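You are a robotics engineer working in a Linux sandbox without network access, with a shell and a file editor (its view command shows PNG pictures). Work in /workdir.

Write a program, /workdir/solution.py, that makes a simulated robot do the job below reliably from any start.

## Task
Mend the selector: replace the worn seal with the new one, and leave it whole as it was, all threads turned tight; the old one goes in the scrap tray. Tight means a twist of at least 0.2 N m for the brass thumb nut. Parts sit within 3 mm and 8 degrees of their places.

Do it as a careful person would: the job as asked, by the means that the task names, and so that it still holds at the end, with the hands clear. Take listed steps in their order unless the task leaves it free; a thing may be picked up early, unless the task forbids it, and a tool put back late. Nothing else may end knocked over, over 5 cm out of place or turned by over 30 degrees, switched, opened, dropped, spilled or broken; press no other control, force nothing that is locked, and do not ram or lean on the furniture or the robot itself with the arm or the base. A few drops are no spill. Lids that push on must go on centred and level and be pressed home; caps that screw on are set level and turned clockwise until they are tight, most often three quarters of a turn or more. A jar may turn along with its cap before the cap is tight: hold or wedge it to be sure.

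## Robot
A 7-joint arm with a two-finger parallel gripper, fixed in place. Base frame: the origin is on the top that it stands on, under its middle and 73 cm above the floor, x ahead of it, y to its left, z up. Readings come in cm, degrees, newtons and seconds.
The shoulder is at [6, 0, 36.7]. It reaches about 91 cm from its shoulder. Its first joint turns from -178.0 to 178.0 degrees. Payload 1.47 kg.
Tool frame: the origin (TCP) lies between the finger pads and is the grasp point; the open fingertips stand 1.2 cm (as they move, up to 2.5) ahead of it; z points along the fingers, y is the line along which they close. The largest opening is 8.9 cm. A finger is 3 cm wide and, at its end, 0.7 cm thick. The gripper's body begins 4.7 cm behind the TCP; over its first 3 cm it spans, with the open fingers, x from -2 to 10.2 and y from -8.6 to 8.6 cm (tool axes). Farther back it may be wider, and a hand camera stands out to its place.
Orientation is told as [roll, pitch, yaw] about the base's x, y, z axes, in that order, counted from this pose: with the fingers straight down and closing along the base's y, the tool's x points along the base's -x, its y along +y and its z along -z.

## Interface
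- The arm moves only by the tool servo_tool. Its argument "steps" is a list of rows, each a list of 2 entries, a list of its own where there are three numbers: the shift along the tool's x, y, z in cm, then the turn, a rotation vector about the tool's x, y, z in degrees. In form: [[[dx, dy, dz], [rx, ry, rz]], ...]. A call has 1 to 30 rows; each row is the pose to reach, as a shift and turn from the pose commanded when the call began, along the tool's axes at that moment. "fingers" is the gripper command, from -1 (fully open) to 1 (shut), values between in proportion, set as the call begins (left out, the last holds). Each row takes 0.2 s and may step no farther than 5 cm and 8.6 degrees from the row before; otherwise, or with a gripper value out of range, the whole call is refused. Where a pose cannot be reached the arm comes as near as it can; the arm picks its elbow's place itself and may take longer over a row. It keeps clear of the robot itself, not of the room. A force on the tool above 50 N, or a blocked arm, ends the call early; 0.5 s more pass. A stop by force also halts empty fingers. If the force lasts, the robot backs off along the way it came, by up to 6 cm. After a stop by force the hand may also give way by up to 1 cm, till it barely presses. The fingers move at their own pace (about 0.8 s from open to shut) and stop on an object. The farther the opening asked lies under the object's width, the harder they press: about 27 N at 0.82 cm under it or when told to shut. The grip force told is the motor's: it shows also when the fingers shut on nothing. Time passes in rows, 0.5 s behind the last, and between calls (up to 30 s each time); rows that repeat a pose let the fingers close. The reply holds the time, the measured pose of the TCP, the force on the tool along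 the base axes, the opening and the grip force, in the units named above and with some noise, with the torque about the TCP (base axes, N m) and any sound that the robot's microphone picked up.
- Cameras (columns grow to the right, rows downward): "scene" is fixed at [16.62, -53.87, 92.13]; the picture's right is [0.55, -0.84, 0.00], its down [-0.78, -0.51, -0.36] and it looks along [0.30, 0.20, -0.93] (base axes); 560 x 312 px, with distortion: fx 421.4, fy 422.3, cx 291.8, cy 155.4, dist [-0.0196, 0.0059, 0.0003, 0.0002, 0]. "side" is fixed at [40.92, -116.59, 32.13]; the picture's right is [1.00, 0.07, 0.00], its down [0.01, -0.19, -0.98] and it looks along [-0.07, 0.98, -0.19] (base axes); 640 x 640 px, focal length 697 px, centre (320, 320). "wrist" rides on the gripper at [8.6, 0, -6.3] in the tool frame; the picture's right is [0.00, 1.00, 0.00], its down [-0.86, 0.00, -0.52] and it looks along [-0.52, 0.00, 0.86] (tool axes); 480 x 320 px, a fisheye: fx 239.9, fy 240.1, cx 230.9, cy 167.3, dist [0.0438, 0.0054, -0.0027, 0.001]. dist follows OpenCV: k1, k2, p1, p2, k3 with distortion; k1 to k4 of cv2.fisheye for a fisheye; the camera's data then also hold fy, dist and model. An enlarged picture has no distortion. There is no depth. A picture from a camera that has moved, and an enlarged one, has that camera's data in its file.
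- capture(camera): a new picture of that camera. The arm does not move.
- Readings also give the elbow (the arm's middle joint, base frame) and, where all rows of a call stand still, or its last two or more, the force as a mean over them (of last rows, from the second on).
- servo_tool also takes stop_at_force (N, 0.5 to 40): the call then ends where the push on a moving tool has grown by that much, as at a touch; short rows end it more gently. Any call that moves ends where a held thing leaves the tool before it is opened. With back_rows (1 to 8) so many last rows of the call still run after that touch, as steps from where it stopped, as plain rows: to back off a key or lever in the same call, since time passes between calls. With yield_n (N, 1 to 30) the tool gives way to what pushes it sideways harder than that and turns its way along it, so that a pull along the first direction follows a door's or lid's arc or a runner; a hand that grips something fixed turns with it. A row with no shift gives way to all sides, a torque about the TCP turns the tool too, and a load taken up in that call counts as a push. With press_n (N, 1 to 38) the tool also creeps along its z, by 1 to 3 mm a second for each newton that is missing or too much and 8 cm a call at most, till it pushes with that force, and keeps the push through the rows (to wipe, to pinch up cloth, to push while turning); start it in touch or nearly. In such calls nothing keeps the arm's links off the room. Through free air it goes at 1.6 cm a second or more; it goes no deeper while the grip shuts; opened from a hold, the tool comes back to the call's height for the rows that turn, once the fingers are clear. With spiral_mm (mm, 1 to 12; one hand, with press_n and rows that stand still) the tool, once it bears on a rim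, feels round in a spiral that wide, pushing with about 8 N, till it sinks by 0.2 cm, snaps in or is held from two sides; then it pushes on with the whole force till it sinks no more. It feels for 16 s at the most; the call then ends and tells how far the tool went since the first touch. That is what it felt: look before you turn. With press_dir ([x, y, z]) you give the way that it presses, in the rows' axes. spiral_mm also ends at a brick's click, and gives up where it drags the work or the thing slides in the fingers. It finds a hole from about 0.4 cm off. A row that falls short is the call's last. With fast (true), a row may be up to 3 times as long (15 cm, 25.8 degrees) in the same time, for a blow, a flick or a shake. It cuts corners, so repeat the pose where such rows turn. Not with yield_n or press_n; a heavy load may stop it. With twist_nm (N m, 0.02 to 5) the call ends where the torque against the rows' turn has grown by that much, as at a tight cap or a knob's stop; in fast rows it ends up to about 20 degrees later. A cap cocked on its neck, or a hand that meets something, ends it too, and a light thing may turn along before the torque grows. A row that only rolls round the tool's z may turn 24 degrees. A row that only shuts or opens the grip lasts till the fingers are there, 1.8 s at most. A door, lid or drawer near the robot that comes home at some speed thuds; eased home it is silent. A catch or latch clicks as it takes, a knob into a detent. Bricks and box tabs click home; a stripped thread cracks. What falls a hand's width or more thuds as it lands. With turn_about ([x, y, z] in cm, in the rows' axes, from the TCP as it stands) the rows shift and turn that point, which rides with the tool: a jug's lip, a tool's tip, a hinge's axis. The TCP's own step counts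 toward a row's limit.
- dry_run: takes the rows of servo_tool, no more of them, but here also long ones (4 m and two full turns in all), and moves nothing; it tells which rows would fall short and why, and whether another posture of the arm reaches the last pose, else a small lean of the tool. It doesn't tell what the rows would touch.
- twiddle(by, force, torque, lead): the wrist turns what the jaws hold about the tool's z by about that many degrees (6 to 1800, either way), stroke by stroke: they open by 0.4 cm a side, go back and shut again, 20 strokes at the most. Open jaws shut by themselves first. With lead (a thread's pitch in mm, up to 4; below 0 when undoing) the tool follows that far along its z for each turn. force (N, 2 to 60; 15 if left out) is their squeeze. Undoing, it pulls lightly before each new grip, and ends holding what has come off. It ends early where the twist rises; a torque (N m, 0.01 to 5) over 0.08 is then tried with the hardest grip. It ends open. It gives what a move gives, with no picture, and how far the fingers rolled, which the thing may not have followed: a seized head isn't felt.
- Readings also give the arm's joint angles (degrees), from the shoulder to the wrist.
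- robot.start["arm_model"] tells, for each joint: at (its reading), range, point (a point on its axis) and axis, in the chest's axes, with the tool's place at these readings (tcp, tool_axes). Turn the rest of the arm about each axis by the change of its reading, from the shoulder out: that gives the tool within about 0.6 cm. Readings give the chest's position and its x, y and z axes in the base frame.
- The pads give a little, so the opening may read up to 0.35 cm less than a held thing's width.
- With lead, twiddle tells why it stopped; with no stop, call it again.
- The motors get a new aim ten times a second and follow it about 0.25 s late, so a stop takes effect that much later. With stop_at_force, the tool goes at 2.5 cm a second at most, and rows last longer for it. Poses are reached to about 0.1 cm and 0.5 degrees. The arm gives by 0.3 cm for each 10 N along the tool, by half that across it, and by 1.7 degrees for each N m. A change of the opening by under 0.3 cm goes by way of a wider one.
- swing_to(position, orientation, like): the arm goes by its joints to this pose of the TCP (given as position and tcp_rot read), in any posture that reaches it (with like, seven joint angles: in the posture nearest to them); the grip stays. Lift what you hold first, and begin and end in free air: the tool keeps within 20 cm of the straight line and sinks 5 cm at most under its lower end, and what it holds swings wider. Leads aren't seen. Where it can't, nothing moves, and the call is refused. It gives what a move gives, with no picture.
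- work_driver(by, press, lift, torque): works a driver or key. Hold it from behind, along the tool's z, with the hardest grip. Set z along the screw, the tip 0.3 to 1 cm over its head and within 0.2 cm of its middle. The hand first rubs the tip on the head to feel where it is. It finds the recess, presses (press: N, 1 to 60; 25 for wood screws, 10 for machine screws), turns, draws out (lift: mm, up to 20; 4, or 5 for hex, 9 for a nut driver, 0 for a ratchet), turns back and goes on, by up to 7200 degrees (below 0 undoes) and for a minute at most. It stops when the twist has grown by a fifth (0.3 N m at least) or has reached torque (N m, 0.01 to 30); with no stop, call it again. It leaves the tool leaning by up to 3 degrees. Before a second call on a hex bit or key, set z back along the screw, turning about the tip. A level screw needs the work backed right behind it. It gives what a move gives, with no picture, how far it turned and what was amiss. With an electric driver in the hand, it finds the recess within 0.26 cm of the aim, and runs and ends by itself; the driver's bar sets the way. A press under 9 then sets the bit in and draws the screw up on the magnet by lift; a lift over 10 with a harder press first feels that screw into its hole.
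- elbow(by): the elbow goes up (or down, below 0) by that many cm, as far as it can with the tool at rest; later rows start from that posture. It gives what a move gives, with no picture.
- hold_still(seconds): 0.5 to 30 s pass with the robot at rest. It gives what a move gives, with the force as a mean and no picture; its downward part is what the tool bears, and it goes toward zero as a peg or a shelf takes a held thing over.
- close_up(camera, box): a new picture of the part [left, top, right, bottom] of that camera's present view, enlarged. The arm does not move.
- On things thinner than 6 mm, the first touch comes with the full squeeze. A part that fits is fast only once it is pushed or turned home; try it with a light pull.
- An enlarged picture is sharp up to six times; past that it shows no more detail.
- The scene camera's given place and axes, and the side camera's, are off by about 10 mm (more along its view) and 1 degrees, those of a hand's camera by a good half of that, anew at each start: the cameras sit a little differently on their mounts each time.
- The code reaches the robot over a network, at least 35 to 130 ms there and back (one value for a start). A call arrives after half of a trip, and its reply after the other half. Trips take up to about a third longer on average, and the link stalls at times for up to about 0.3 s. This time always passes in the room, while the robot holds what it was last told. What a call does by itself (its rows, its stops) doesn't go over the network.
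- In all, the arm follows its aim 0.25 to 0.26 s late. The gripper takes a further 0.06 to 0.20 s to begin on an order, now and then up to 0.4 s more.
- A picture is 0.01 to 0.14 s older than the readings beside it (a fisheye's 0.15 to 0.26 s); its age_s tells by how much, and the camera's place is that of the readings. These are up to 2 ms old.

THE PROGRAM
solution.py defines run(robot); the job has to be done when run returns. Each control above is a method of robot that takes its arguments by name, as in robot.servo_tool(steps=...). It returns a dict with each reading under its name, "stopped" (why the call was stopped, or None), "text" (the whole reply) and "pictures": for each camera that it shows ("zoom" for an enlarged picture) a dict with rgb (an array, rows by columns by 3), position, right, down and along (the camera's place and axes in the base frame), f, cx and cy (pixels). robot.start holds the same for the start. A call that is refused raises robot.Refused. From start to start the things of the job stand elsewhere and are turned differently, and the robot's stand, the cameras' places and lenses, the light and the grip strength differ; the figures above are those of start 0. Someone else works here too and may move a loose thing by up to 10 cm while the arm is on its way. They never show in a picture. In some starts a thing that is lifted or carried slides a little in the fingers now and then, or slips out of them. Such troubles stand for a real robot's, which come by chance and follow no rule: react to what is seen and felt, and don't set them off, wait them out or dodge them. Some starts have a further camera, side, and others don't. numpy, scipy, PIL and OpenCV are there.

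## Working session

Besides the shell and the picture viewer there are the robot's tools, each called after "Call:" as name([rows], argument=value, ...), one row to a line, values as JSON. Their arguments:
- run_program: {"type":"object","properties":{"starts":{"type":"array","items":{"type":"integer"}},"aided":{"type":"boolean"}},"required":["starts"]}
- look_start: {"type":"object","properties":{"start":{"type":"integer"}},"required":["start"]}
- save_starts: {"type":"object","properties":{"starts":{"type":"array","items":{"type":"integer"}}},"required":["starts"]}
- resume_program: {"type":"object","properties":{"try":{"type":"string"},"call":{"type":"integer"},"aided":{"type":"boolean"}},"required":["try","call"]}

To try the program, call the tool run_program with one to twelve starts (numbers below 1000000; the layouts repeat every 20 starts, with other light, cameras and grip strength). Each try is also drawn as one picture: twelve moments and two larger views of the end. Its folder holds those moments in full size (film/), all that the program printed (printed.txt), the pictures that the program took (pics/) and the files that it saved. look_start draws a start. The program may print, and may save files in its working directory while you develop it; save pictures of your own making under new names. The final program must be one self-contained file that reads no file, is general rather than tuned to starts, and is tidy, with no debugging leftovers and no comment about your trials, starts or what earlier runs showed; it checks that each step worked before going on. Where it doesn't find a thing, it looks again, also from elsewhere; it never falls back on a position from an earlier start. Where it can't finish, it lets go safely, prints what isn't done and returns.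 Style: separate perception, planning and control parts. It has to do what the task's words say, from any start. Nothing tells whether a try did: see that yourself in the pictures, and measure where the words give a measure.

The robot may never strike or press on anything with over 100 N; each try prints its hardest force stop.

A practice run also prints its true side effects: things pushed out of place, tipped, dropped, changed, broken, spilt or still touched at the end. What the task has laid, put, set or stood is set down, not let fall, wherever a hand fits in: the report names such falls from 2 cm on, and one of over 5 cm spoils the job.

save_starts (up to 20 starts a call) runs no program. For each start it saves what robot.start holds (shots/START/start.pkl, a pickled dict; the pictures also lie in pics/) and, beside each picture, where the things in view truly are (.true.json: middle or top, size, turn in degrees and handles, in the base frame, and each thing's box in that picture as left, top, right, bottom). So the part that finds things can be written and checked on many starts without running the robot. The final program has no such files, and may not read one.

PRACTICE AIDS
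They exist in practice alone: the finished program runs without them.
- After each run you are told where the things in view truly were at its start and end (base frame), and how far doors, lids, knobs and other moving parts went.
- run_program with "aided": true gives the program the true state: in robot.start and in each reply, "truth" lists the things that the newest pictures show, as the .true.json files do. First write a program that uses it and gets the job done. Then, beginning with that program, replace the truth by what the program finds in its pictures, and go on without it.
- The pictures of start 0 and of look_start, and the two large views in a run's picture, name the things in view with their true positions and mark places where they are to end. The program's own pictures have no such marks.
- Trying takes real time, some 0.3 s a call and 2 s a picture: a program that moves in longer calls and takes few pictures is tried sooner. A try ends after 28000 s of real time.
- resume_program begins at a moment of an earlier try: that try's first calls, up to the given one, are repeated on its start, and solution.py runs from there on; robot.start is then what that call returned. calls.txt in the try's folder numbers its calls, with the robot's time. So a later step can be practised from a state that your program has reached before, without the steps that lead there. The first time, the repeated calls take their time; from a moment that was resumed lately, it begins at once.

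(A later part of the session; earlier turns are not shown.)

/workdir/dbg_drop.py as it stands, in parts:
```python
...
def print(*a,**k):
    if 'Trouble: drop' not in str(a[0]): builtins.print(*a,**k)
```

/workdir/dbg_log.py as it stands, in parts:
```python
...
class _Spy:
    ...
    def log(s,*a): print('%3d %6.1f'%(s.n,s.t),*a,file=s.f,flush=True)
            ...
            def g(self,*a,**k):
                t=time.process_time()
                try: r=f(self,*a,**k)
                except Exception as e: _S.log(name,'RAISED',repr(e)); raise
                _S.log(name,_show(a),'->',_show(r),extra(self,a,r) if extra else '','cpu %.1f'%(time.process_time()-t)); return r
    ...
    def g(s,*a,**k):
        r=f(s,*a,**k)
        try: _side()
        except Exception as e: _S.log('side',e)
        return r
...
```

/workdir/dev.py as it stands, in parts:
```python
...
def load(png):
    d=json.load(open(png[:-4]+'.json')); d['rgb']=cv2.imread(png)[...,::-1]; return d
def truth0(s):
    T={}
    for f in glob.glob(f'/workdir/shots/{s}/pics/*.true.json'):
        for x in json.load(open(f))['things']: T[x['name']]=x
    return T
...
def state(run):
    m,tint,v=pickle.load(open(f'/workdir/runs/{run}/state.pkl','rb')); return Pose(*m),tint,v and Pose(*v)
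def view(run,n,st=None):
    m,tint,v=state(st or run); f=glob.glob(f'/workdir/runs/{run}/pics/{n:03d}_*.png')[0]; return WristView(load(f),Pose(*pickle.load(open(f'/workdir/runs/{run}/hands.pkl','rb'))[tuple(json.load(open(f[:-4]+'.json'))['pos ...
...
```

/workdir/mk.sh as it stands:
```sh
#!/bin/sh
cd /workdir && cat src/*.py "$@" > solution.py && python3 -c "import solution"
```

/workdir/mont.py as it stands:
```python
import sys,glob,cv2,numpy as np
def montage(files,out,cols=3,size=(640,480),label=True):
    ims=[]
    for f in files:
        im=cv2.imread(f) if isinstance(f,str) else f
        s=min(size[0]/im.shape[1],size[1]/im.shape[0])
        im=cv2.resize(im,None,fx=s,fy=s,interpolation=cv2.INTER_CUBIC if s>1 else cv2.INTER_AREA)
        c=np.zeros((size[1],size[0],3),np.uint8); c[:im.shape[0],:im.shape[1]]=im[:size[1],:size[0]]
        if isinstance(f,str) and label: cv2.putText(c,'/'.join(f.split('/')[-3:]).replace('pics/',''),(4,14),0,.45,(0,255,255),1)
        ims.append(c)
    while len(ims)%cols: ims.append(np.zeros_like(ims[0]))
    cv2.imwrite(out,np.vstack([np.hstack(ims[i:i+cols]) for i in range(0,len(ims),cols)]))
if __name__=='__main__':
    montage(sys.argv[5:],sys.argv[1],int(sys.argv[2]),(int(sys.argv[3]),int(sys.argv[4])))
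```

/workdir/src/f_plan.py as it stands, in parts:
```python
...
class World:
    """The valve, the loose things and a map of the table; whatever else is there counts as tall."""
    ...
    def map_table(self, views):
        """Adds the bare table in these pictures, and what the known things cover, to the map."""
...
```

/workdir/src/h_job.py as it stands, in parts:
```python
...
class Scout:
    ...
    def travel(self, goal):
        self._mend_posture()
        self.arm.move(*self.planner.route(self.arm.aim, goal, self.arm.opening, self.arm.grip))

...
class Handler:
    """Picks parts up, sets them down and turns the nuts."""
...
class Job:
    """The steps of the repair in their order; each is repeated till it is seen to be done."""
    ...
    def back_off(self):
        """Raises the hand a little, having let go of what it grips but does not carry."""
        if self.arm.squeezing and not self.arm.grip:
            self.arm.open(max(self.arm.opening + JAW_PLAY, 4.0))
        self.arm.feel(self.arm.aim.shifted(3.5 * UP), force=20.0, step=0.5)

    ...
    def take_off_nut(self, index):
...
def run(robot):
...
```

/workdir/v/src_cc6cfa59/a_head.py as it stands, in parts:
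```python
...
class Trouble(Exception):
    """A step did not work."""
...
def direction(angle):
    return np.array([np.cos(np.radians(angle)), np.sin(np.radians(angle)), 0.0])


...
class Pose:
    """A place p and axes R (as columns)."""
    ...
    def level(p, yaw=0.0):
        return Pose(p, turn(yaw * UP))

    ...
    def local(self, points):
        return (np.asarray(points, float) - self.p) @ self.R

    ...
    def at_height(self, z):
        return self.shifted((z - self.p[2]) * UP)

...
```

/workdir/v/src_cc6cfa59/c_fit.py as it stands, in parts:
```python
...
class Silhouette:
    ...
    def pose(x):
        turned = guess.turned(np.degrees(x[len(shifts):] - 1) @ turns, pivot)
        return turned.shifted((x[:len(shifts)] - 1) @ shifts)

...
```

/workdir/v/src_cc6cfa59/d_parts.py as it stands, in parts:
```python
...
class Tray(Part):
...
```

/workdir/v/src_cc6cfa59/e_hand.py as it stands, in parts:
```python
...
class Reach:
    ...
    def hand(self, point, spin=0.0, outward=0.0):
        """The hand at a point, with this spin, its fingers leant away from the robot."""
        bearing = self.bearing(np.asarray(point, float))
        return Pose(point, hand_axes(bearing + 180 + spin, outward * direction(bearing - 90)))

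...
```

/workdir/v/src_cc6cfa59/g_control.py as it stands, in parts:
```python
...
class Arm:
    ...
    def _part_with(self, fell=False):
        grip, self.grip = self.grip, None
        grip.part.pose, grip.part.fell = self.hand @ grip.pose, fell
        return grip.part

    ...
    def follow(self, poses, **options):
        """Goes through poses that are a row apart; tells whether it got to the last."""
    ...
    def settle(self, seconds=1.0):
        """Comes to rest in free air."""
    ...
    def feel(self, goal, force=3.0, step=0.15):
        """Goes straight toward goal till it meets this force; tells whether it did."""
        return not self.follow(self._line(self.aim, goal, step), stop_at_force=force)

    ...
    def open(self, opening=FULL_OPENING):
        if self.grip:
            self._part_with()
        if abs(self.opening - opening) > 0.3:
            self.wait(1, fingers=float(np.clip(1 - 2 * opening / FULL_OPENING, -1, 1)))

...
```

Call:
run_program(starts=[80,81,82,83,84,85,86,87,88,89,90,91])

```text
start 80: the program ran to its end; ended at 1053 s after 615 calls; force stops 0; side effects: none; picture: runs/059_start80/film.png
truly, at the start (base frame, cm): new seal middle [27.9, -24.9, 0.6], turned 105.0 degrees; stator head middle [44.9, -35.7, 8.0], turned -45.0 degrees; brass thumb nut middle [40.8, -31.6, 8.1], turned -45.0 degrees; brass thumb nut middle [49.0, -39.8, 8.1], turned -45.0 degrees; worn seal middle [44.9, -35.7, 5.9], turned -45.0 degrees; scrap tray top [53.5, -49.3, 0.4], turned -7.0 degrees
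truly, at the end (base frame, cm): new seal middle [44.9, -35.7, 5.9], turned 135.0 degrees; stator head middle [44.9, -35.8, 8.0], turned -45.0 degrees; brass thumb nut middle [40.8, -31.6, 8.1], turned 64.0 degrees; brass thumb nut middle [49.0, -39.8, 8.1], turned 65.0 degrees; worn seal middle [53.5, -49.3, 1.0], turned -74.0 degrees; scrap tray top [53.5, -49.3, 0.4], turned -7.0 degrees; scrap tray middle [53.5, -49.3, 1.4], turned -7.0 degrees; leaflet middle [64.4, -20.2, 13.3], turned -55.0 degrees

start 81: the program ran to its end; ended at 1243 s after 746 calls; force stops 0; side effects: none; picture: runs/059_start81/film.png
truly, at the start (base frame, cm): new seal middle [41.0, 7.1, 0.6], turned -133.0 degrees; stator head middle [67.0, 6.5, 8.0], turned 0.0 degrees; brass thumb nut middle [61.2, 6.5, 8.1], turned 0.0 degrees; brass thumb nut middle [72.8, 6.5, 8.1], turned 0.0 degrees; worn seal middle [67.0, 6.5, 5.9], turned 0.0 degrees; scrap tray top [87.3, 9.0, 0.4], turned -17.0 degrees
truly, at the end (base frame, cm): new seal middle [67.0, 6.5, 5.9], turned 179.0 degrees; stator head middle [67.0, 6.5, 8.0], turned -1.0 degrees; brass thumb nut middle [61.2, 6.5, 8.1], turned -146.0 degrees; brass thumb nut middle [72.8, 6.5, 8.0], turned 92.0 degrees; worn seal middle [87.0, 8.9, 1.0], turned 11.0 degrees; scrap tray top [87.3, 9.0, 0.4], turned -17.0 degrees; scrap tray middle [87.3, 9.0, 1.4], turned -17.0 degrees; leaflet middle [57.4, 32.0, 13.3], turned -6.0 degrees
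Trouble: the fingers missed the worn seal.
Trouble: the near nut is not where it was seen.
Trouble: the hand met something.
Trouble: the near nut is not held straight.
Trouble: the near nut is not held straight.
Trouble: the near nut slipped out of the fingers.

start 82: the program ran to its end; ended at 1013 s after 601 calls; force stops 0; side effects: none; picture: runs/059_start82/film.png
truly, at the start (base frame, cm): new seal middle [39.9, -16.3, 0.6], turned -136.0 degrees; stator head middle [41.4, -32.2, 8.0], turned -45.0 degrees; brass thumb nut middle [37.3, -28.1, 8.1], turned -45.0 degrees; brass thumb nut middle [45.5, -36.3, 8.1], turned -45.0 degrees; worn seal middle [41.4, -32.2, 5.9], turned -45.0 degrees; scrap tray top [57.5, -37.2, 0.4], turned -48.0 degrees; scrap tray middle [57.5, -37.2, 1.4], turned -48.0 degrees
truly, at the end (base frame, cm): new seal middle [41.4, -32.2, 5.9], turned 135.0 degrees; stator head middle [41.4, -32.2, 8.0], turned -46.0 degrees; brass thumb nut middle [37.3, -28.1, 8.1], turned 70.0 degrees; brass thumb nut middle [45.5, -36.3, 8.1], turned 70.0 degrees; worn seal middle [57.6, -37.2, 1.0], turned 6.0 degrees; scrap tray top [57.6, -37.2, 0.4], turned -48.0 degrees; scrap tray middle [57.6, -37.2, 1.4], turned -48.0 degrees; leaflet middle [65.7, -17.1, 13.3], turned -47.0 degrees

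start 83: the program ran to its end; ended at 1025 s after 623 calls; force stops 0; side effects: none; picture: runs/059_start83/film.png
truly, at the start (base frame, cm): new seal middle [32.5, -45.2, 0.6], turned 151.0 degrees; stator head middle [48.4, -39.2, 8.0], turned -45.0 degrees; brass thumb nut middle [44.3, -35.1, 8.1], turned -45.0 degrees; brass thumb nut middle [52.5, -43.3, 8.1], turned -45.0 degrees; worn seal middle [48.4, -39.2, 5.9], turned -45.0 degrees; scrap tray top [55.3, -59.5, 0.4], turned -78.0 degrees
truly, at the end (base frame, cm): new seal middle [48.4, -39.3, 5.9], turned 135.0 degrees; stator head middle [48.4, -39.2, 8.0], turned -46.0 degrees; brass thumb nut middle [44.3, -35.1, 8.0], turned 55.0 degrees; brass thumb nut middle [52.5, -43.3, 8.1], turned 91.0 degrees; worn seal middle [55.2, -59.2, 1.0], turned -46.0 degrees; scrap tray top [55.3, -59.5, 0.4], turned -78.0 degrees; scrap tray middle [55.3, -59.5, 1.4], turned -78.0 degrees; leaflet middle [68.4, -16.3, 13.3], turned -41.0 degrees

start 84: the program ran to its end; ended at 1196 s after 694 calls; force stops 0; side effects: none; picture: runs/059_start84/film.png
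truly, at the start (base frame, cm): new seal middle [47.7, -28.4, 0.6], turned -164.0 degrees; stator head middle [44.9, -35.7, 8.0], turned -45.0 degrees; brass thumb nut middle [40.8, -31.6, 8.1], turned -45.0 degrees; brass thumb nut middle [49.0, -39.8, 8.1], turned -45.0 degrees; scrap tray top [55.8, -47.8, 0.4], turned 47.0 degrees; leaflet middle [55.3, -11.0, 13.3], turned -36.0 degrees; pipette tip middle [18.7, 10.3, 3.0], turned -45.0 degrees; pipette tip middle [15.9, 7.4, 3.0], turned -45.0 degrees
truly, at the end (base frame, cm): new seal middle [44.9, -35.7, 5.9], turned -45.0 degrees; stator head middle [44.9, -35.8, 8.0], turned -45.0 degrees; brass thumb nut middle [40.8, -31.6, 8.1], turned 1.0 degrees; brass thumb nut middle [49.0, -39.8, 8.0], turned 48.0 degrees; worn seal middle [55.8, -47.9, 1.0], turned -46.0 degrees; scrap tray top [55.8, -47.8, 0.4], turned 47.0 degrees; scrap tray middle [55.8, -47.8, 1.4], turned 47.0 degrees; leaflet middle [55.3, -11.0, 13.3], turned -36.0 degrees
Trouble: the near nut slipped out of the fingers.
Trouble: the near nut is not held straight.
Trouble: the near nut is not held straight.

start 85: the program ran to its end; ended at 1008 s after 616 calls; force stops 0; side effects: none; picture: runs/059_start85/film.png
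truly, at the start (base frame, cm): new seal middle [42.5, -25.0, 0.6], turned 174.0 degrees; stator head middle [52.0, -35.7, 8.0], turned -45.0 degrees; brass thumb nut middle [47.9, -31.6, 8.1], turned -45.0 degrees; brass thumb nut middle [56.1, -39.8, 8.1], turned -45.0 degrees; worn seal middle [52.0, -35.7, 5.9], turned -45.0 degrees; scrap tray top [66.5, -54.1, 0.4], turned -41.0 degrees; leaflet middle [69.4, -12.8, 13.3], turned -39.0 degrees
truly, at the end (base frame, cm): new seal middle [52.0, -35.7, 5.9], turned 135.0 degrees; stator head middle [52.0, -35.8, 8.0], turned -46.0 degrees; brass thumb nut middle [47.9, -31.6, 8.1], turned 63.0 degrees; brass thumb nut middle [56.1, -39.8, 8.1], turned 68.0 degrees; worn seal middle [64.6, -52.8, 1.0], turned -39.0 degrees; scrap tray top [66.5, -54.1, 0.4], turned -41.0 degrees; scrap tray middle [66.5, -54.1, 1.4], turned -41.0 degrees; leaflet middle [69.4, -12.8, 13.3], turned -39.0 degrees

start 86: the program ran to its end; ended at 1091 s after 631 calls; force stops 0; side effects: none; picture: runs/059_start86/film.png
truly, at the start (base frame, cm): new seal middle [24.9, -21.8, 0.6], turned 58.0 degrees; stator head middle [41.4, -25.1, 8.0], turned -45.0 degrees; brass thumb nut middle [37.3, -21.0, 8.1], turned -45.0 degrees; brass thumb nut middle [45.5, -29.2, 8.1], turned -45.0 degrees; worn seal middle [41.4, -25.1, 5.9], turned -45.0 degrees; scrap tray top [58.7, -36.2, 0.4], turned -55.0 degrees; leaflet middle [56.7, -8.3, 13.3], turned -48.0 degrees; reagent tube middle [20.9, 26.5, 3.2], turned -45.0 degrees; filter cartridge middle [23.7, 29.3, 3.5], turned -45.0 degrees
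truly, at the end (base frame, cm): new seal middle [41.4, -25.1, 5.9], turned 135.0 degrees; stator head middle [41.4, -25.2, 8.0], turned -46.0 degrees; brass thumb nut middle [37.3, -21.0, 8.1], turned 54.0 degrees; brass thumb nut middle [45.5, -29.2, 8.1], turned 75.0 degrees; worn seal middle [58.8, -36.3, 1.0], turned -4.0 degrees; scrap tray top [58.7, -36.2, 0.4], turned -55.0 degrees; scrap tray middle [58.7, -36.2, 1.4], turned -55.0 degrees; leaflet middle [56.7, -8.3, 13.3], turned -48.0 degrees

start 87: the program ran to its end; ended at 1066 s after 639 calls; force stops 0; side effects: none; picture: runs/059_start87/film.png
truly, at the start (base frame, cm): new seal middle [27.3, -27.9, 0.6], turned -76.0 degrees; stator head middle [52.0, -35.7, 8.0], turned -45.0 degrees; brass thumb nut middle [47.9, -31.6, 8.1], turned -45.0 degrees; brass thumb nut middle [56.1, -39.8, 8.1], turned -45.0 degrees; scrap tray top [65.1, -56.7, 0.4], turned -62.0 degrees
truly, at the end (base frame, cm): new seal middle [52.0, -35.7, 5.9], turned -45.0 degrees; stator head middle [52.0, -35.7, 8.0], turned -46.0 degrees; brass thumb nut middle [47.9, -31.6, 8.1], turned 73.0 degrees; brass thumb nut middle [56.1, -39.8, 8.0], turned 68.0 degrees; worn seal middle [65.5, -56.7, 1.0], turned -27.0 degrees; scrap tray top [65.3, -56.3, 0.4], turned -62.0 degrees; scrap tray middle [65.3, -56.3, 1.4], turned -62.0 degrees; leaflet middle [74.5, -15.9, 13.3], turned -49.0 degrees

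start 88: the program ran to its end; ended at 1231 s after 678 calls; force stops 0; side effects: none; picture: runs/059_start88/film.png
truly, at the start (base frame, cm): new seal middle [4.4, -42.4, 0.6], turned -92.0 degrees; stator head middle [11.5, -42.0, 8.0], turned -90.0 degrees; brass thumb nut middle [11.5, -36.2, 8.1], turned -90.0 degrees; brass thumb nut middle [11.5, -47.8, 8.1], turned -90.0 degrees; worn seal middle [11.5, -42.0, 5.9], turned -90.0 degrees; scrap tray top [2.4, -60.9, 0.4], turned -87.0 degrees; leaflet middle [43.4, -48.5, 13.3], turned -103.0 degrees
truly, at the end (base frame, cm): new seal middle [11.5, -42.0, 5.9], turned -90.0 degrees; stator head middle [11.5, -42.0, 8.0], turned -90.0 degrees; brass thumb nut middle [11.5, -36.2, 8.1], turned 8.0 degrees; brass thumb nut middle [11.5, -47.8, 8.1], turned 40.0 degrees; worn seal middle [2.4, -60.9, 1.0], turned -135.0 degrees; scrap tray top [2.4, -60.9, 0.4], turned -87.0 degrees; scrap tray middle [2.4, -60.9, 1.4], turned -87.0 degrees; leaflet middle [43.4, -48.5, 13.3], turned -103.0 degrees

start 89: the program ran to its end; ended at 1061 s after 622 calls; force stops 0; side effects: none; picture: runs/059_start89/film.png
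truly, at the start (base frame, cm): new seal middle [35.2, -48.0, 0.6], turned 88.0 degrees; stator head middle [41.4, -32.2, 8.0], turned -45.0 degrees; brass thumb nut middle [37.3, -28.1, 8.1], turned -45.0 degrees; brass thumb nut middle [45.5, -36.3, 8.1], turned -45.0 degrees; scrap tray top [61.1, -46.9, 0.4], turned -47.0 degrees; leaflet middle [63.7, -18.0, 13.3], turned -29.0 degrees
truly, at the end (base frame, cm): new seal middle [41.4, -32.2, 5.9], turned 135.0 degrees; stator head middle [41.4, -32.2, 8.0], turned -45.0 degrees; brass thumb nut middle [37.3, -28.1, 8.1], turned 65.0 degrees; brass thumb nut middle [45.5, -36.3, 8.1], turned 79.0 degrees; worn seal middle [61.0, -46.9, 1.0], turned -15.0 degrees; scrap tray top [61.1, -47.0, 0.4], turned -47.0 degrees; scrap tray middle [61.1, -47.0, 1.4], turned -47.0 degrees; leaflet middle [63.7, -18.0, 13.3], turned -29.0 degrees
Trouble: the stator head is not where it was seen.

start 90: the program ran to its end; ended at 1182 s after 691 calls; force stops 0; side effects: none; picture: runs/059_start90/film.png
truly, at the start (base frame, cm): new seal middle [41.0, -35.2, 0.6], turned -133.0 degrees; stator head middle [44.9, -28.6, 8.0], turned -45.0 degrees; brass thumb nut middle [40.8, -24.5, 8.1], turned -45.0 degrees; brass thumb nut middle [49.0, -32.7, 8.1], turned -45.0 degrees; worn seal middle [44.9, -28.6, 5.9], turned -45.0 degrees; scrap tray top [67.5, -36.1, 0.4], turned -49.0 degrees; leaflet middle [56.5, -5.9, 13.3], turned -47.0 degrees
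truly, at the end (base frame, cm): new seal middle [44.9, -28.6, 5.9], turned -45.0 degrees; stator head middle [44.9, -28.7, 8.0], turned -45.0 degrees; brass thumb nut middle [40.8, -24.5, 8.1], turned 60.0 degrees; brass thumb nut middle [49.0, -32.7, 8.1], turned -109.0 degrees; worn seal middle [66.8, -36.8, 1.0], turned 30.0 degrees; scrap tray top [67.5, -36.1, 0.4], turned -49.0 degrees; scrap tray middle [67.5, -36.1, 1.4], turned -49.0 degrees; leaflet middle [56.5, -5.9, 13.3], turned -47.0 degrees
Trouble: the far nut slipped out of the fingers.
Trouble: the far nut slipped out of the fingers.

start 91: the program ran to its end; ended at 1245 s after 746 calls; force stops 0; side effects: valve nut1 on the floor; picture: runs/059_start91/film.png
truly, at the start (base frame, cm): new seal middle [47.8, 45.6, 0.6], turned 89.0 degrees; stator head middle [35.7, 52.0, 8.0], turned 45.0 degrees; brass thumb nut middle [31.6, 47.9, 8.1], turned 45.0 degrees; brass thumb nut middle [39.8, 56.1, 8.1], turned 45.0 degrees; worn seal middle [35.7, 52.0, 5.9], turned 45.0 degrees; scrap tray top [50.6, 64.9, 0.4], turned -34.0 degrees; leaflet middle [17.3, 69.7, 13.3], turned 52.0 degrees; scrap tray middle [50.6, 64.9, 1.4], turned -34.0 degrees; pipette tip middle [-7.4, 23.0, 3.0], turned 45.0 degrees; pipette tip middle [-10.3, 25.8, 3.0], turned 45.0 degrees
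truly, at the end (base frame, cm): new seal middle [35.7, 51.9, 5.9], turned 45.0 degrees; stator head middle [35.6, 52.0, 8.0], turned 45.0 degrees; brass thumb nut middle [31.6, 47.9, 8.1], turned 46.0 degrees; worn seal middle [50.6, 65.0, 1.0], turned 48.0 degrees; scrap tray top [50.5, 64.9, 0.4], turned -35.0 degrees; leaflet middle [17.3, 69.7, 13.3], turned 52.0 degrees; scrap tray middle [50.5, 64.9, 1.4], turned -35.0 degrees
Trouble: the stator head slipped out of the fingers.
Trouble: the stator head slipped out of the fingers.
Trouble: the near nut slipped out of the fingers.
Trouble: the near nut is not held straight.
Trouble: the near nut is not held straight.
Trouble: the far nut slipped out of the fingers.
Stopped: the far nut was not found. Not done: screw the far nut on; tighten both nuts; see that the worn seal is still in the tray.
```

View /workdir/runs/059_start91/film.png

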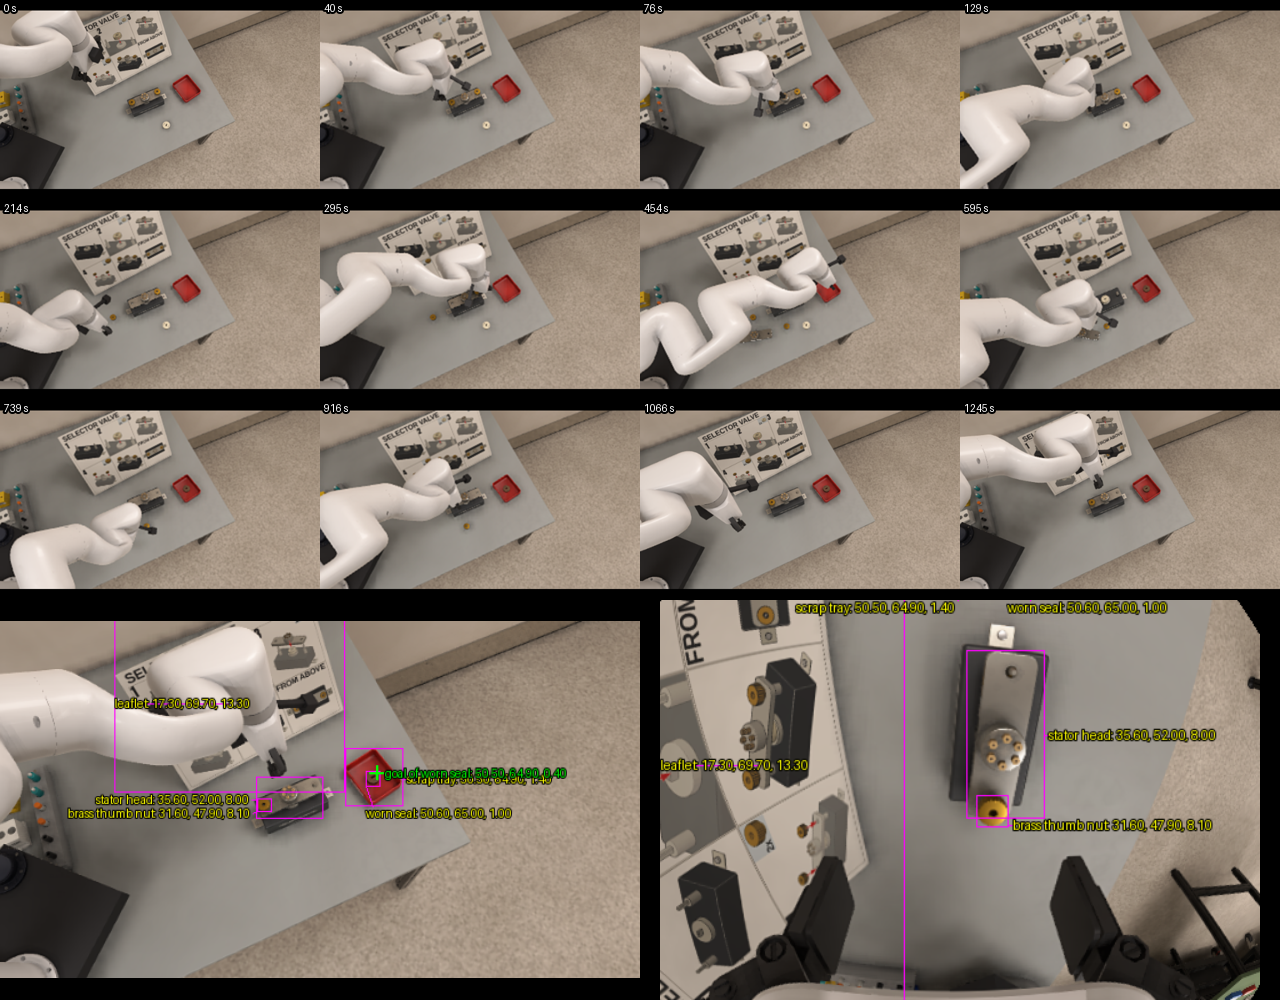

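```bash
cd /workdir && mkdir -p v/src_d97ac4fc && cp src/* v/src_d97ac4fc/ && cp solution.py v/good_d97ac4fc.py; head -3 runs/059_start91/calls.txt | cut -c1-300; grep -n -i 'left\|slip\|thud' runs/059_start91/calls.txt | cut -c1-300; wc -l runs/059_start91/calls.txt
```

```text
1 0.1 s capture
2 1.5 s servo_tool
3 3.5 s servo_tool
746 runs/059_start91/calls.txt
```

```bash
cd /workdir && awk '$2>930 && $2<1010' runs/059_start91/calls.txt | tr '\n' ';' ; echo; cat dbg_base.py; cat dbg_drop.py
```

```text
566 932.0 s servo_tool;567 933.6 s hold_still;568 933.7 s close_up;569 936.7 s servo_tool;570 938.3 s hold_still;571 938.4 s close_up;572 940.5 s servo_tool;573 942.1 s hold_still;574 942.2 s close_up;575 943.8 s servo_tool;576 945.7 s servo_tool;577 947.3 s hold_still;578 947.4 s close_up;579 948.6 s servo_tool;580 950.6 s servo_tool;581 951.8 s servo_tool;582 953.4 s hold_still;583 953.5 s close_up;584 955.2 s hold_still;585 955.3 s close_up;586 957.8 s servo_tool;587 963.2 s servo_tool;588 964.9 s servo_tool;589 967.1 s servo_tool;590 970.8 s servo_tool;591 972.2 s servo_tool;592 973.8 s hold_still;593 973.9 s close_up;594 974.1 s capture;595 978.2 s servo_tool;596 979.8 s hold_still;597 979.9 s close_up;598 982.0 s servo_tool;599 983.5 s hold_still;600 983.7 s close_up;601 988.5 s servo_tool;602 990.1 s hold_still;603 990.2 s close_up;604 992.3 s servo_tool;605 993.9 s hold_still;606 994.0 s close_up;607 997.4 s servo_tool;608 999.0 s hold_still;609 999.1 s close_up;610 1001.5 s servo_tool;611 1002.4 s servo_tool;612 1006.5 s servo_tool;613 1008.2 s hold_still;614 1008.3 s capture;


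_M={'at': [-66.46, -8.13, 3.29, 127.67, 0.54, 60.44, 116.53], 'range': [[-175.0, 175.0], [-116.0, 118.0], [-175.0, 175.0], [-3.0, 181.0], [-175.0, 175.0], [-95.0, 178.0], [-175.0, 175.0]], 'point': [[6.0, 0.0, 0.0], [6.0, 0.0, 0.0], [4.35, 3.8, 29.01], [6.69, -0.84, 29.75], [21.78, -30.88, 19.6], [21.78, -30.88, 19.6], [25.17, -37.68, 9.9]], 'axis': [[0.0, 0.0, 1.0], [0.9168, 0.3994, 0.0], [-0.0565, 0.1296, 0.99], [0.8926, 0.4509, -0.0081], [0.3886, -0.7782, -0.4933], [0.8947, 0.4468, 0.0], [0.0, 0.0, -1.0]], 'slides': [False, False, False, False, False, False, False], 'tcp': [25.17, -37.68, -5.08], 'tool_axes': [[-1.0, -0.0001, 0.0], [-0.0001, 1.0, 0.0], [0.0, 0.0, -1.0]]}
def setup(robot):
    global arm,reach,show,go,ramp,turn_by
    reach=Reach({**robot.start,'arm_model':_M}); arm=Arm(robot,reach)
    studs=[np.array([37.27,-28.08,10.15]),np.array([45.47,-36.28,10.15])]
    def yaw(i):
        U=arm.reply.get('truth',[]); U=U['things'] if isinstance(U,dict) else U
        return [(x['centre'][2],int(x['yaw'])) for x in U if 'nut' in x['name'] and abs(x['centre'][0]-studs[i][0])<1][:1]
    def go(i,spin):
        arm.open(3.8); arm.move(arm.aim.shifted(4*UP)); h=reach.hand(studs[i],spin); arm.move(h.shifted(4*UP)); arm.settle(); arm.move(h); arm.wait(1,fingers=1.0)
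    def turn_by(i,a):
        go(i,a/2); arm.screw(a); print('turn',i,a,yaw(i))
    def ramp(i,Ts):
        out=[]
        for T in Ts:
            go(i,130); arm.screw(260,step=9,**({'twist_nm':T} if T else {})); out.append('%s%s:%s'%(T,'*' if arm.reply['stopped'] else '',yaw(i)))
            out+=[l for l in arm.reply['text'].split('\n') if 'sound' in l or 'heard' in l]
        print('ramp',i,*out)

_rng=None; _drops={}
_travel=Scout.travel
def _tr(s,goal):
    global _rng
    arm=s.arm
    if _rng is None: _rng=np.random.default_rng(int(abs(arm.hand.p[0]*1000)))
    if arm.grip and flat_distance(goal.p,arm.aim.p)>3 and _drops.get(arm.grip.part.name,0)<(5 if 'stator' in arm.grip.part.name else 3) and _rng.random()<0.7:
        name=arm.grip.part.name; _drops[name]=_drops.get(name,0)+1
        w=s.planner.route(arm.aim,goal,arm.opening,arm.grip)
        P=[p for a,b in zip([arm.aim,*w],w) for p in arm._line(a,b,1.6,eased=True)]
        near=[i for i,p in enumerate(P) if 0.5<min(flat_distance(p.p,q) for q in [*s.world.studs,s.world.valve.p]) and box_distance(p.p*[1,1,0],s.world.valve,BODY_SIZE)<arm.grip.part.size[0]/3] or range(len(P))
        arm.follow(P[:_rng.choice(near)+1])
        _S.log('DROP',name,_show(arm.hand@arm.grip.pose))
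        part=arm.grip.part; arm.open(arm.opening+1); part.fell=True; arm.wait(1,fingers=1.0)
        raise Trouble('drop')
    _travel(s,goal)
Scout.travel=_tr
Job.tighten_nuts=lambda s:None
import builtins
def print(*a,**k):
    if 'Trouble: drop' not in str(a[0]): builtins.print(*a,**k)
```

```bash
cd /workdir && python3 - <<'E'
import json,glob,numpy as np,cv2
vp=np.array([35.7,52,0]); c=np.sqrt(.5); R=np.array([[c,-c,0],[c,c,0],[0,0,1]])
ims=[]
for n in (585,593,594,597):
    f=glob.glob(f'runs/059_start91/pics/{n}_*.json')[0]; d=json.load(open(f))
    print(n,np.round((np.array(d['position'])-vp)@R,1),np.round(np.array(d['along'])@R,2))
    im=cv2.imread(f[:-5]+'.png'); ims.append(cv2.resize(im,(int(im.shape[1]*300/im.shape[0]),300)))
cv2.imwrite('v/m91.png',np.hstack(ims))
E
```

```text
Traceback (most recent call last):
  File "<stdin>", line 5, in <module>
IndexError: list index out of range
```

View /workdir/v/m91.png

```text
The path /workdir/v/m91.png does not exist. Please provide a valid path.
```

```bash
cd /workdir && ls runs/059_start91/pics | tr '\n' ' ' | sed 's/[0-9]*_[a-z]*.json //g; s/.png//g' | cut -c1-2500
```

```text
000_scene 000_side 000_wrist 001_scene 006_wrist 010_wrist 014_wrist 019_zoom 023_zoom 027_zoom 030_zoom 034_zoom 038_zoom 039_wrist 042_zoom 046_zoom 047_wrist 051_zoom 052_wrist 056_zoom 060_zoom 144_zoom 146_zoom 150_zoom 158_zoom 161_zoom 164_zoom 168_zoom 247_zoom 249_zoom 252_zoom 260_zoom 263_zoom 266_zoom 269_zoom 274_zoom 279_zoom 281_zoom 287_zoom 294_zoom 297_zoom 300_zoom 304_zoom 308_zoom 313_zoom 315_zoom 320_zoom 321_wrist 329_zoom 332_zoom 336_zoom 339_zoom 343_zoom 348_zoom 350_zoom 354_zoom 363_zoom 366_zoom 369_zoom 372_zoom 377_zoom 382_zoom 384_zoom 392_zoom 396_zoom 397_wrist 400_zoom 403_zoom 407_zoom 412_zoom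 414_zoom 423_zoom 424_wrist 427_zoom 430_zoom 433_zoom 437_zoom 443_zoom 445_zoom 450_zoom 457_zoom 461_zoom 464_zoom 467_zoom 471_zoom 476_zoom 478_zoom 487_zoom 488_wrist 491_zoom 494_zoom 498_zoom 503_zoom 516_zoom 519_zoom 523_zoom 528_zoom 541_zoom 544_zoom 548_zoom 553_zoom 555_zoom 559_zoom 621_zoom 624_zoom 627_zoom 630_zoom 634_zoom 639_zoom 641_zoom 650_zoom 651_wrist 654_zoom 657_zoom 660_zoom 663_zoom 666_zoom 671_wrist 674_wrist 678_wrist 681_zoom 684_zoom 687_zoom 690_zoom 693_zoom 696_zoom 699_zoom 702_zoom 704_scene 705_side 708_zoom 711_zoom 714_zoom 717_zoom 720_zoom 723_zoom 728_wrist 731_wrist 735_wrist 738_zoom 742_zoom 745_zoom 748_zoom 751_zoom 756_wrist 759_wrist 762_wrist 765_zoom 768_zoom 772_zoom 775_zoom 778_zoom 783_wrist 786_wrist 789_wrist 792_zoom 795_zoom 798_zoom 801_zoom 804_zoom 
```

```bash
cd /workdir && python3 - <<'E'
import json,glob,numpy as np,cv2
vp=np.array([35.7,52,0]); c=np.sqrt(.5); R=np.array([[c,-c,0],[c,c,0],[0,0,1]])
ims=[]
for n in (641,650,651):
    f=glob.glob(f'runs/059_start91/pics/{n}_*.json')[0]; d=json.load(open(f))
    p=(np.array(d['position'])-vp)@R; a=np.array(d['along'])@R
    print(n,np.round(p,1),np.round(a,2),[np.round(p+a*(z-p[2])/a[2],1) for z in (1,5,9)])
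    im=cv2.imread(f[:-5]+'.png'); ims.append(cv2.resize(im,(int(im.shape[1]*300/im.shape[0]),300)))
cv2.imwrite('v/m91.png',np.hstack(ims))
E
```

```text
641 [ 3.2 -6.4  8.6] [-0.46 -0.23 -0.86] [array([-0.9, -8.5,  1. ]), array([ 1.2, -7.4,  5. ]), array([ 3.4, -6.3,  9. ])]
650 [ 4.3 -1.6 26.1] [-0.38 -0.35 -0.86] [array([ -6.7, -11.9,   1. ]), array([ -5. , -10.3,   5. ]), array([-3.2, -8.6,  9. ])]
651 [ 4.3 -1.6 26.1] [-0.38 -0.35 -0.86] [array([ -6.7, -11.9,   1. ]), array([ -5. , -10.3,   5. ]), array([-3.2, -8.6,  9. ])]
```

View /workdir/v/m91.png

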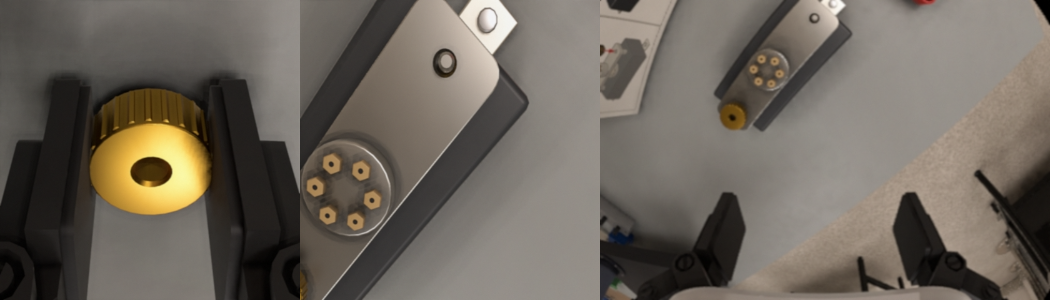

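```bash
cd /workdir && for r in runs/0[3-5]*; do n=$(grep -c 'slipped' $r/printed.txt 2>/dev/null); s=$(grep -h 'Stopped' $r/printed.txt | cut -c1-50); d=$(grep -c DROP $r/log.txt 2>/dev/null); if [ "$n" != 0 ] || [ -n "$s" ] || { [ -n "$d" ] && [ "$d" != 0 ]; }; then echo "$(basename $r) slips=$(grep -h slipped $r/printed.txt | sed 's/Trouble: the //; s/ slipped.*//; s/ head//' | tr '\n' ',') drops=$d $s"; fi; done | grep -v 'end of test' ; ls -d runs/0[3-5]* | wc -l
```

```text
030_start6 slips= drops=0 Stopped: 10 tries with the stator head failed. Not
034_start11 slips=stator, drops=0 Stopped: 10 tries with the far nut failed. Not don
039_start11 slips=stator, drops=0 
039_start17 slips=near nut,stator,stator,near nut, drops=0 
039_start21 slips= drops=0 Stopped: 10 tries with the worn seal failed. Not d
039_start25 slips=near nut, drops=0 
039_start28 slips=new seal, drops=0 
040_start13 slips=stator, drops=0 Stopped: 10 tries with the worn seal failed. Not d
040_start18 slips=far nut, drops=0 
043_start15 slips= drops=0 Stopped: a move fell short (out of reach). Not don
043_start9 slips= drops=0 Stopped: a move fell short (out of reach). Not don
044_start15 slips= drops=0 Stopped: the hand met something. Not done: seal.
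044_start9 slips= drops=0 Stopped: 10 tries failed. Not done: seal.
045_start15 slips= drops=0 Stopped: 10 tries failed. Not done: seal; take the
045_start2 slips= drops=0 Stopped: a move fell short (out of reach). Not don
045_start9 slips= drops=0 Stopped: 10 tries failed. Not done: seal; take the
046_start16 slips= drops=0 Stopped: a move fell short (stopped in row 14: the
046_start2 slips= drops=0 Stopped: a move fell short (stopped in row 13: the
046_start9 slips= drops=0 Stopped: a move fell short (stopped in row 14: the
047_start14 slips=near nut, drops=0 Stopped: the near nut was not found. Not done: nut
048_start0 slips= drops=5 Stopped: the new seal was not found. Not done: fit
048_start15 slips= drops=4 Stopped: 15 tries failed. Not done: take the far n
048_start19 slips= drops=4 Stopped: the far nut was not found. Not done: take
048_start8 slips=near nut, drops=6 Stopped: the worn seal was not found. Not done: pu
049_start1 slips=near nut, drops=8 
049_start12 slips= drops=5 Stopped: the new seal was not found. Not done: fit
049_start15 slips= drops=7 Stopped: 15 tries failed. Not done: put the worn s
049_start19 slips= drops=4 Stopped: the stator head was not found. Not done: 
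049_start8 slips= drops=4 Stopped: the stator head was not found. Not done: 
050_start57 slips= drops=0 Stopped: 15 tries failed. Not done: tighten both n
050_start58 slips=far nut, drops=0 
054_start48 slips=far nut, drops=0 
054_start59 slips=near nut, drops=0 
055_start64 slips=stator, drops= 
055_start65 slips=stator,stator,near nut,far nut, drops= 
055_start69 slips=far nut, drops= 
056_start250004 slips=stator,stator,far nut, drops= 
056_start517013 slips=stator, drops= 
056_start74 slips=stator, drops= Stopped: the stator head was not found. Not done: 
056_start78 slips=near nut, drops= 
057_start49 slips= drops=0 Stopped: the stator head was not found. Not done: 
057_start55 slips= drops=0 Stopped: the stator head was not found. Not done: 
057_start60 slips= drops=0 Stopped: the stator head was not found. Not done: 
057_start63 slips= drops=0 Stopped: the stator head was not found. Not done: 
057_start67 slips=far nut, drops=0 Stopped: the stator head was not found. Not done: 
057_start77 slips= drops=0 Stopped: 15 tries failed. Not done: lift the stato
058_start49 slips= drops=0 Stopped: 15 tries failed. Not done: lift the stato
058_start66 slips= drops=0 Stopped: the stator head was not found. Not done: 
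059_start81 slips=near nut, drops= 
059_start84 slips=near nut, drops= 
059_start90 slips=far nut,far nut, drops= 
059_start91 slips=stator,stator,near nut,far nut, drops= Stopped: the far nut was not found. Not done: scre
128
```

```bash
cd /workdir && cat dev.py t_plan.py; ls runs/05[04]*/hands.pkl runs/039*/hands.pkl runs/040*/hands.pkl | sed 's/runs.//; s/.hands.pkl//' | tr '\n' ' '
```

```text
import glob,json,pickle,os,sys
import numpy as np
np.set_printoptions(precision=3,suppress=True,linewidth=200)
def source(): return ''.join(open(f).read() for f in sorted(glob.glob('/workdir/src/*.py')))
open('/tmp/all.py','w').write(source())
exec(compile(source(),'/tmp/all.py','exec'),globals())
from mont import montage
def load(png):
    d=json.load(open(png[:-4]+'.json')); d['rgb']=cv2.imread(png)[...,::-1]; return d
def truth0(s):
    T={}
    for f in glob.glob(f'/workdir/shots/{s}/pics/*.true.json'):
        for x in json.load(open(f))['things']: T[x['name']]=x
    return T
def true_valve(s):
    v=truth0(s%20)['stator head']; P=Pose.level([0,0,0],v['yaw']); q=P.local(v['centre']); q=np.round(q*2)/2; q[2]=0
    return Pose.level(P.apply(q),v['yaw'])
def state(run):
    m,tint,v=pickle.load(open(f'/workdir/runs/{run}/state.pkl','rb')); return Pose(*m),tint,v and Pose(*v)
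def view(run,n,st=None):
    m,tint,v=state(st or run); f=glob.glob(f'/workdir/runs/{run}/pics/{n:03d}_*.png')[0]; return WristView(load(f),Pose(*pickle.load(open(f'/workdir/runs/{run}/hands.pkl','rb'))[tuple(json.load(open(f[:-4]+'.json'))['position'])]),m,tint)
def draw(v,*sets):
    im=np.clip(v.smooth,0,255).astype(np.uint8)[...,::-1].copy()
    for P,c in zip(sets,((0,0,255),(0,255,0),(255,0,0))):
        if P is not None:
            for p in P: cv2.circle(im,(int(round(p[0])),int(round(p[1]))),1,c,-1)
    return im
def pics(run):
    """call number -> picture number for capture/close_up calls"""
    calls=[l.split() for l in open(f'/workdir/runs/{run}/calls.txt')]
    n=[int(c[0].rstrip(':.')) for c in calls if len(c)>1 and any(k in ' '.join(c) for k in('capture','close_up'))]
    p=[int(os.path.basename(f)[:3]) for f in sorted(glob.glob(f'/workdir/runs/{run}/pics/*.png')) if not os.path.basename(f).startswith('000')]
    return dict(zip(n,p))
def last_pics(run,call,k=2):
    P=pics(run); return [P[c] for c in sorted(P) if c<=call][-k:]
from dev import *
import time
rng=np.random.default_rng(int(sys.argv[1]) if len(sys.argv)>1 else 0)
S=pickle.load(open('shots/21/start.pkl','rb')); reach=Reach(S)
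for s in (1,5,7,11,3,12,18,8,16):
    valve=true_valve(s); T=truth0(s); c=np.array(T['scrap tray'].get('top') or T['scrap tray']['centre'])*[1,1,0]; out=[]
    for k in range(6):
        tray=Tray('t'); seal=WornSeal('w'); w=World(valve,[tray,seal]); w.seen_bare[:]=True; w.map_table([])
        while True:
            p=c+(rng.uniform(3,10)*direction(rng.uniform(0,360)) if k else 0); P=Pose.level(p,rng.uniform(0,180) if k else T['scrap tray']['yaw'])
            if k==0 or w.clearances(P.apply(lattice(np.linspace(-5.5,5.5,12),np.linspace(-4.5,4.5,10),[.3])))[0]>0.5 and flat_distance(p,reach.shoulder)<86: break
        tray.pose=P; pl=Planner(reach,w); g=Grip(seal,Pose([0,0,2.77],np.diag([1,-1,-1.]))); now=reach.hand(valve.p+12*UP); t=time.time()
        r='r%.0f '%flat_distance(p,reach.shoulder)
        try:
            h=pl.scrapping(g,tray,now); r+='l%.0f g%.1f'%(180-h.tilt,h.apply(np.vstack([g.points,hand_points(3.2)]))[:,2].min()-.4); seal.pose=Pose((h@g.pose).p).at_height(.4)
            r+=' %.0fs'%(time.time()-t)
            pl.lookouts(seal.middle,0,8.9,seal); pl.lookouts(tray.middle+5*UP,0,8.9,tray)
            try: pl.grasp(seal,now)
            except Trouble: r+=' nograsp'
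        except Trouble as e: r+=' FAIL '+str(e)[20:]+str(valve.local(p).round())
        out.append(r)
    print(s,' | '.join(out))
039_start11 039_start17 039_start19 039_start21 039_start25 039_start28 039_start34 040_start10 040_start13 040_start15 040_start18 040_start21 040_start4 050_start40 050_start43 050_start44 050_start45 050_start46 050_start47 050_start53 050_start54 050_start57 050_start58 054_start41 054_start42 054_start48 054_start49 054_start50 054_start51 054_start52 054_start55 054_start56 054_start57 054_start59 
```

```bash
cd /workdir && cat mont.py && cat > t_map.py <<'E'
from dev import *
def world_of(run):
    m,tint,valve=state(run)
    ns=[int(os.path.basename(f)[:3]) for f in sorted(glob.glob(f'runs/{run}/pics/*_wrist.png'))][1:]
    z=min(int(os.path.basename(f)[:3]) for f in glob.glob(f'runs/{run}/pics/*_zoom.png'))
    V=[view(run,n) for n in [n for n in ns if n<z][-3:]]
    s=int(run.split('start')[1]); T=truth0(s%20); c=np.array(T['scrap tray'].get('top') or T['scrap tray']['centre'])*[1,1,0]
    tray=Tray('t',Pose.level(c,T['scrap tray']['yaw']))
    w=World(valve,[tray]); w.map_table(V); return w
RUNS={int(r.split('start')[1])%20:os.path.basename(r) for r in sorted(glob.glob('runs/05[04]_*'))}
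if __name__=='__main__':
    ims=[]
    for s in sorted(RUNS):
        w=world_of(RUNS[s]); im=np.zeros((*w.seen_bare.shape,3),np.uint8); im[w.room_map>0]=(90,60,60); im[w.seen_bare]=(200,200,200); im[w.explained]=(0,0,200)
        y=w.valve.local(w.cells[w.seen_bare])
        print(s,np.percentile(y[:,1],[1,99]),np.percentile(y[:,0],[1,99]))
        im=np.ascontiguousarray(np.rot90(im)); cv2.putText(im,str(s),(3,195),0,.6,(0,255,0),1); im[0]=im[:,0]=(0,255,255); ims.append(im)
    cv2.imwrite('v/maps.png',np.vstack([np.hstack(ims[i:i+5]) for i in range(0,20,5)]))
E
python3 t_map.py
```

```text
import sys,glob,cv2,numpy as np
def montage(files,out,cols=3,size=(640,480),label=True):
    ims=[]
    for f in files:
        im=cv2.imread(f) if isinstance(f,str) else f
        s=min(size[0]/im.shape[1],size[1]/im.shape[0])
        im=cv2.resize(im,None,fx=s,fy=s,interpolation=cv2.INTER_CUBIC if s>1 else cv2.INTER_AREA)
        c=np.zeros((size[1],size[0],3),np.uint8); c[:im.shape[0],:im.shape[1]]=im[:size[1],:size[0]]
        if isinstance(f,str) and label: cv2.putText(c,'/'.join(f.split('/')[-3:]).replace('pics/',''),(4,14),0,.45,(0,255,255),1)
        ims.append(c)
    while len(ims)%cols: ims.append(np.zeros_like(ims[0]))
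    cv2.imwrite(out,np.vstack([np.hstack(ims[i:i+cols]) for i in range(0,len(ims),cols)]))
if __name__=='__main__':
    montage(sys.argv[5:],sys.argv[1],int(sys.argv[2]),(int(sys.argv[3]),int(sys.argv[4])))
0 [-23.5  49. ] [-48.5  32. ]
1 [-23.5  46. ] [-49.  32.]
2 [-23.5  49. ] [-48.5  32. ]
3 [-23.5  48. ] [-48.5  32. ]
4 [-23.5  46.5] [-48.  32.]
5 [-23.5  47.5] [-48.5  31.5]
6 [-23.5  48. ] [-48.5  32. ]
7 [-23.5  49. ] [-48.5  31.5]
8 [-23.  49.] [-48.  32.]
9 [-23.5  49. ] [-48.  32.]
10 [-23.5  43. ] [-48.5  32. ]
11 [-23.5  48. ] [-48.5  32. ]
12 [-23.5  48.5] [-48.  32.]
13 [-23.5  49. ] [-48.  32.]
14 [-23.  49.] [-48.  32.]
15 [-23.5  48. ] [-49.  32.]
16 [-23.5  47.5] [-48.5  32. ]
17 [-23.5  49. ] [-48.5  32. ]
18 [-23.5  49. ] [-48.   31.5]
19 [-23.5  48.5] [-48.5  32. ]
```

View /workdir/v/maps.png

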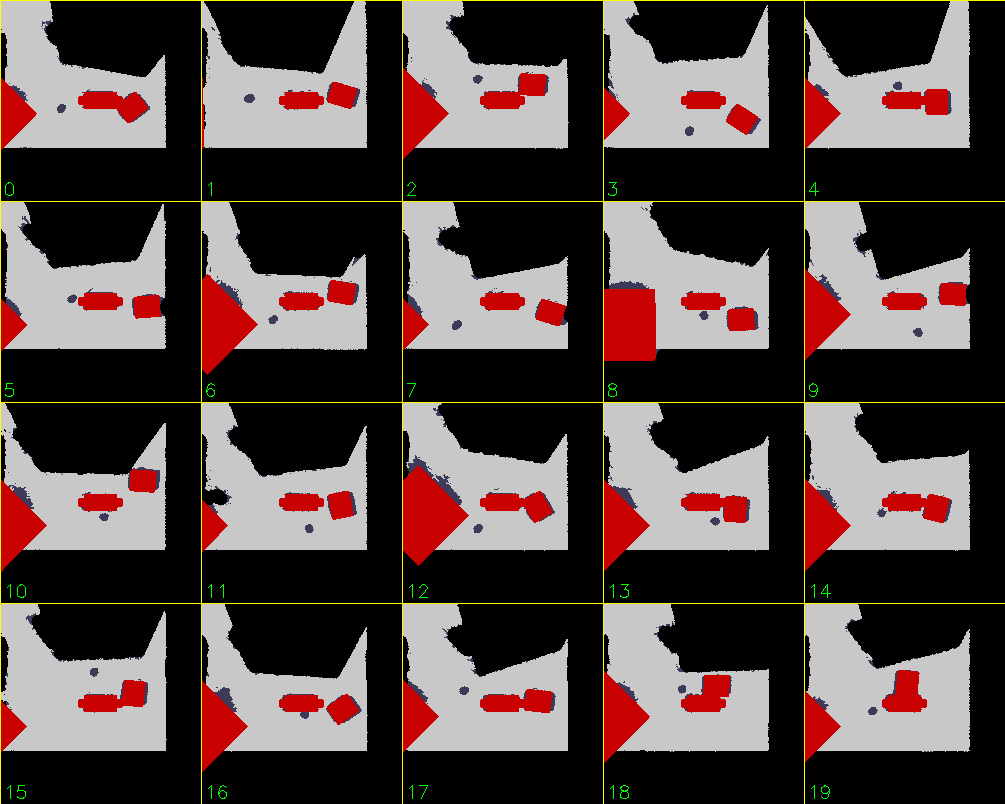

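```bash
cd /workdir && cat > dbg_nd.py <<'E'

import builtins
def print(*a,**k):
    t=str(a[0])
    if t.startswith('Trouble'):
        if not any(x in t for x in ('Trouble: x','not held straight')): builtins.print('<'+t[9:45]+'>',end=' ')
    else: builtins.print(*a,**k)
def _nuts():
    out={}
    for cam in ('scene','wrist'):
        U=_S.capture(camera=cam).get('truth',[]); U=U['things'] if isinstance(U,dict) else U
        for x in U:
            if 'nut' in x['name']: out[tuple(np.round(_J.world.valve.local(x['centre'])).astype(int).tolist())]=x['tilt']
    return out
_D={'n':0}
_park=Handler.park
def _p(s):
    arm=s.arm; g=arm.grip
    if _D['n']>=10 or g.slant>12: return _park(s)
    _D['n']+=1; rng=_D['rng']; v=_J.world.valve; side=_D['side']; k=_D['k']
    ang=side*(90+rng.uniform(-15,30)); d=direction(v.yaw+ang)
    at=lambda r:s.reach.hand(_J.world.studs[k]+r*d,-60*side).at_height(9.5)@Pose(-g.pose.p)
    r=rng.uniform(0.5,4.2); way=rng.choice([-1,1])
    s.scout.travel(at(r-way*2.2)); arm.settle()
    part=g.part; arm._part_with(fell=True); part.pose=at(r)@g.pose
    arm.follow([at(r-way*2.2+way*x) for x in (1,2,3,4,4.5)],fingers=0.2)
    arm.feel(arm.aim.at_height(24),force=20,step=1); arm.settle(3)
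    other=v.local(_J.nuts[1-k].middle)
    res=[(p,round(t)) for p,t in _nuts().items() if np.linalg.norm(p-other)>1.5]
    print('\n%d %+d r%.1f>'%(ang,way,r),str(res).replace(' ',''),end=' '); _S.log('DROP',res)
    raise Trouble('x')
Handler.park=_p
def _stress(s):
    _D['rng']=np.random.default_rng(int(abs(s.arm.robot.start['position'][0])*100)); _D['side']=SIDE
    Job.TRIES=40
    for k in (0,1):
        _D['k']=k
        try: s.take_off_nut(k)
        except Trouble as e: print('LOST',e); s.nuts[k].pose=Pose([200,0,0]); s.arm.open(); s.back_off()
        if _D['n']>=10: break
_steps=Job.steps
Job.steps=lambda s:_steps(s)[:2]+[('x',lambda:_stress(s))]
SIDE=1
E
./mk.sh dbg_log.py dbg_nd.py
```

```text
(no output)
```

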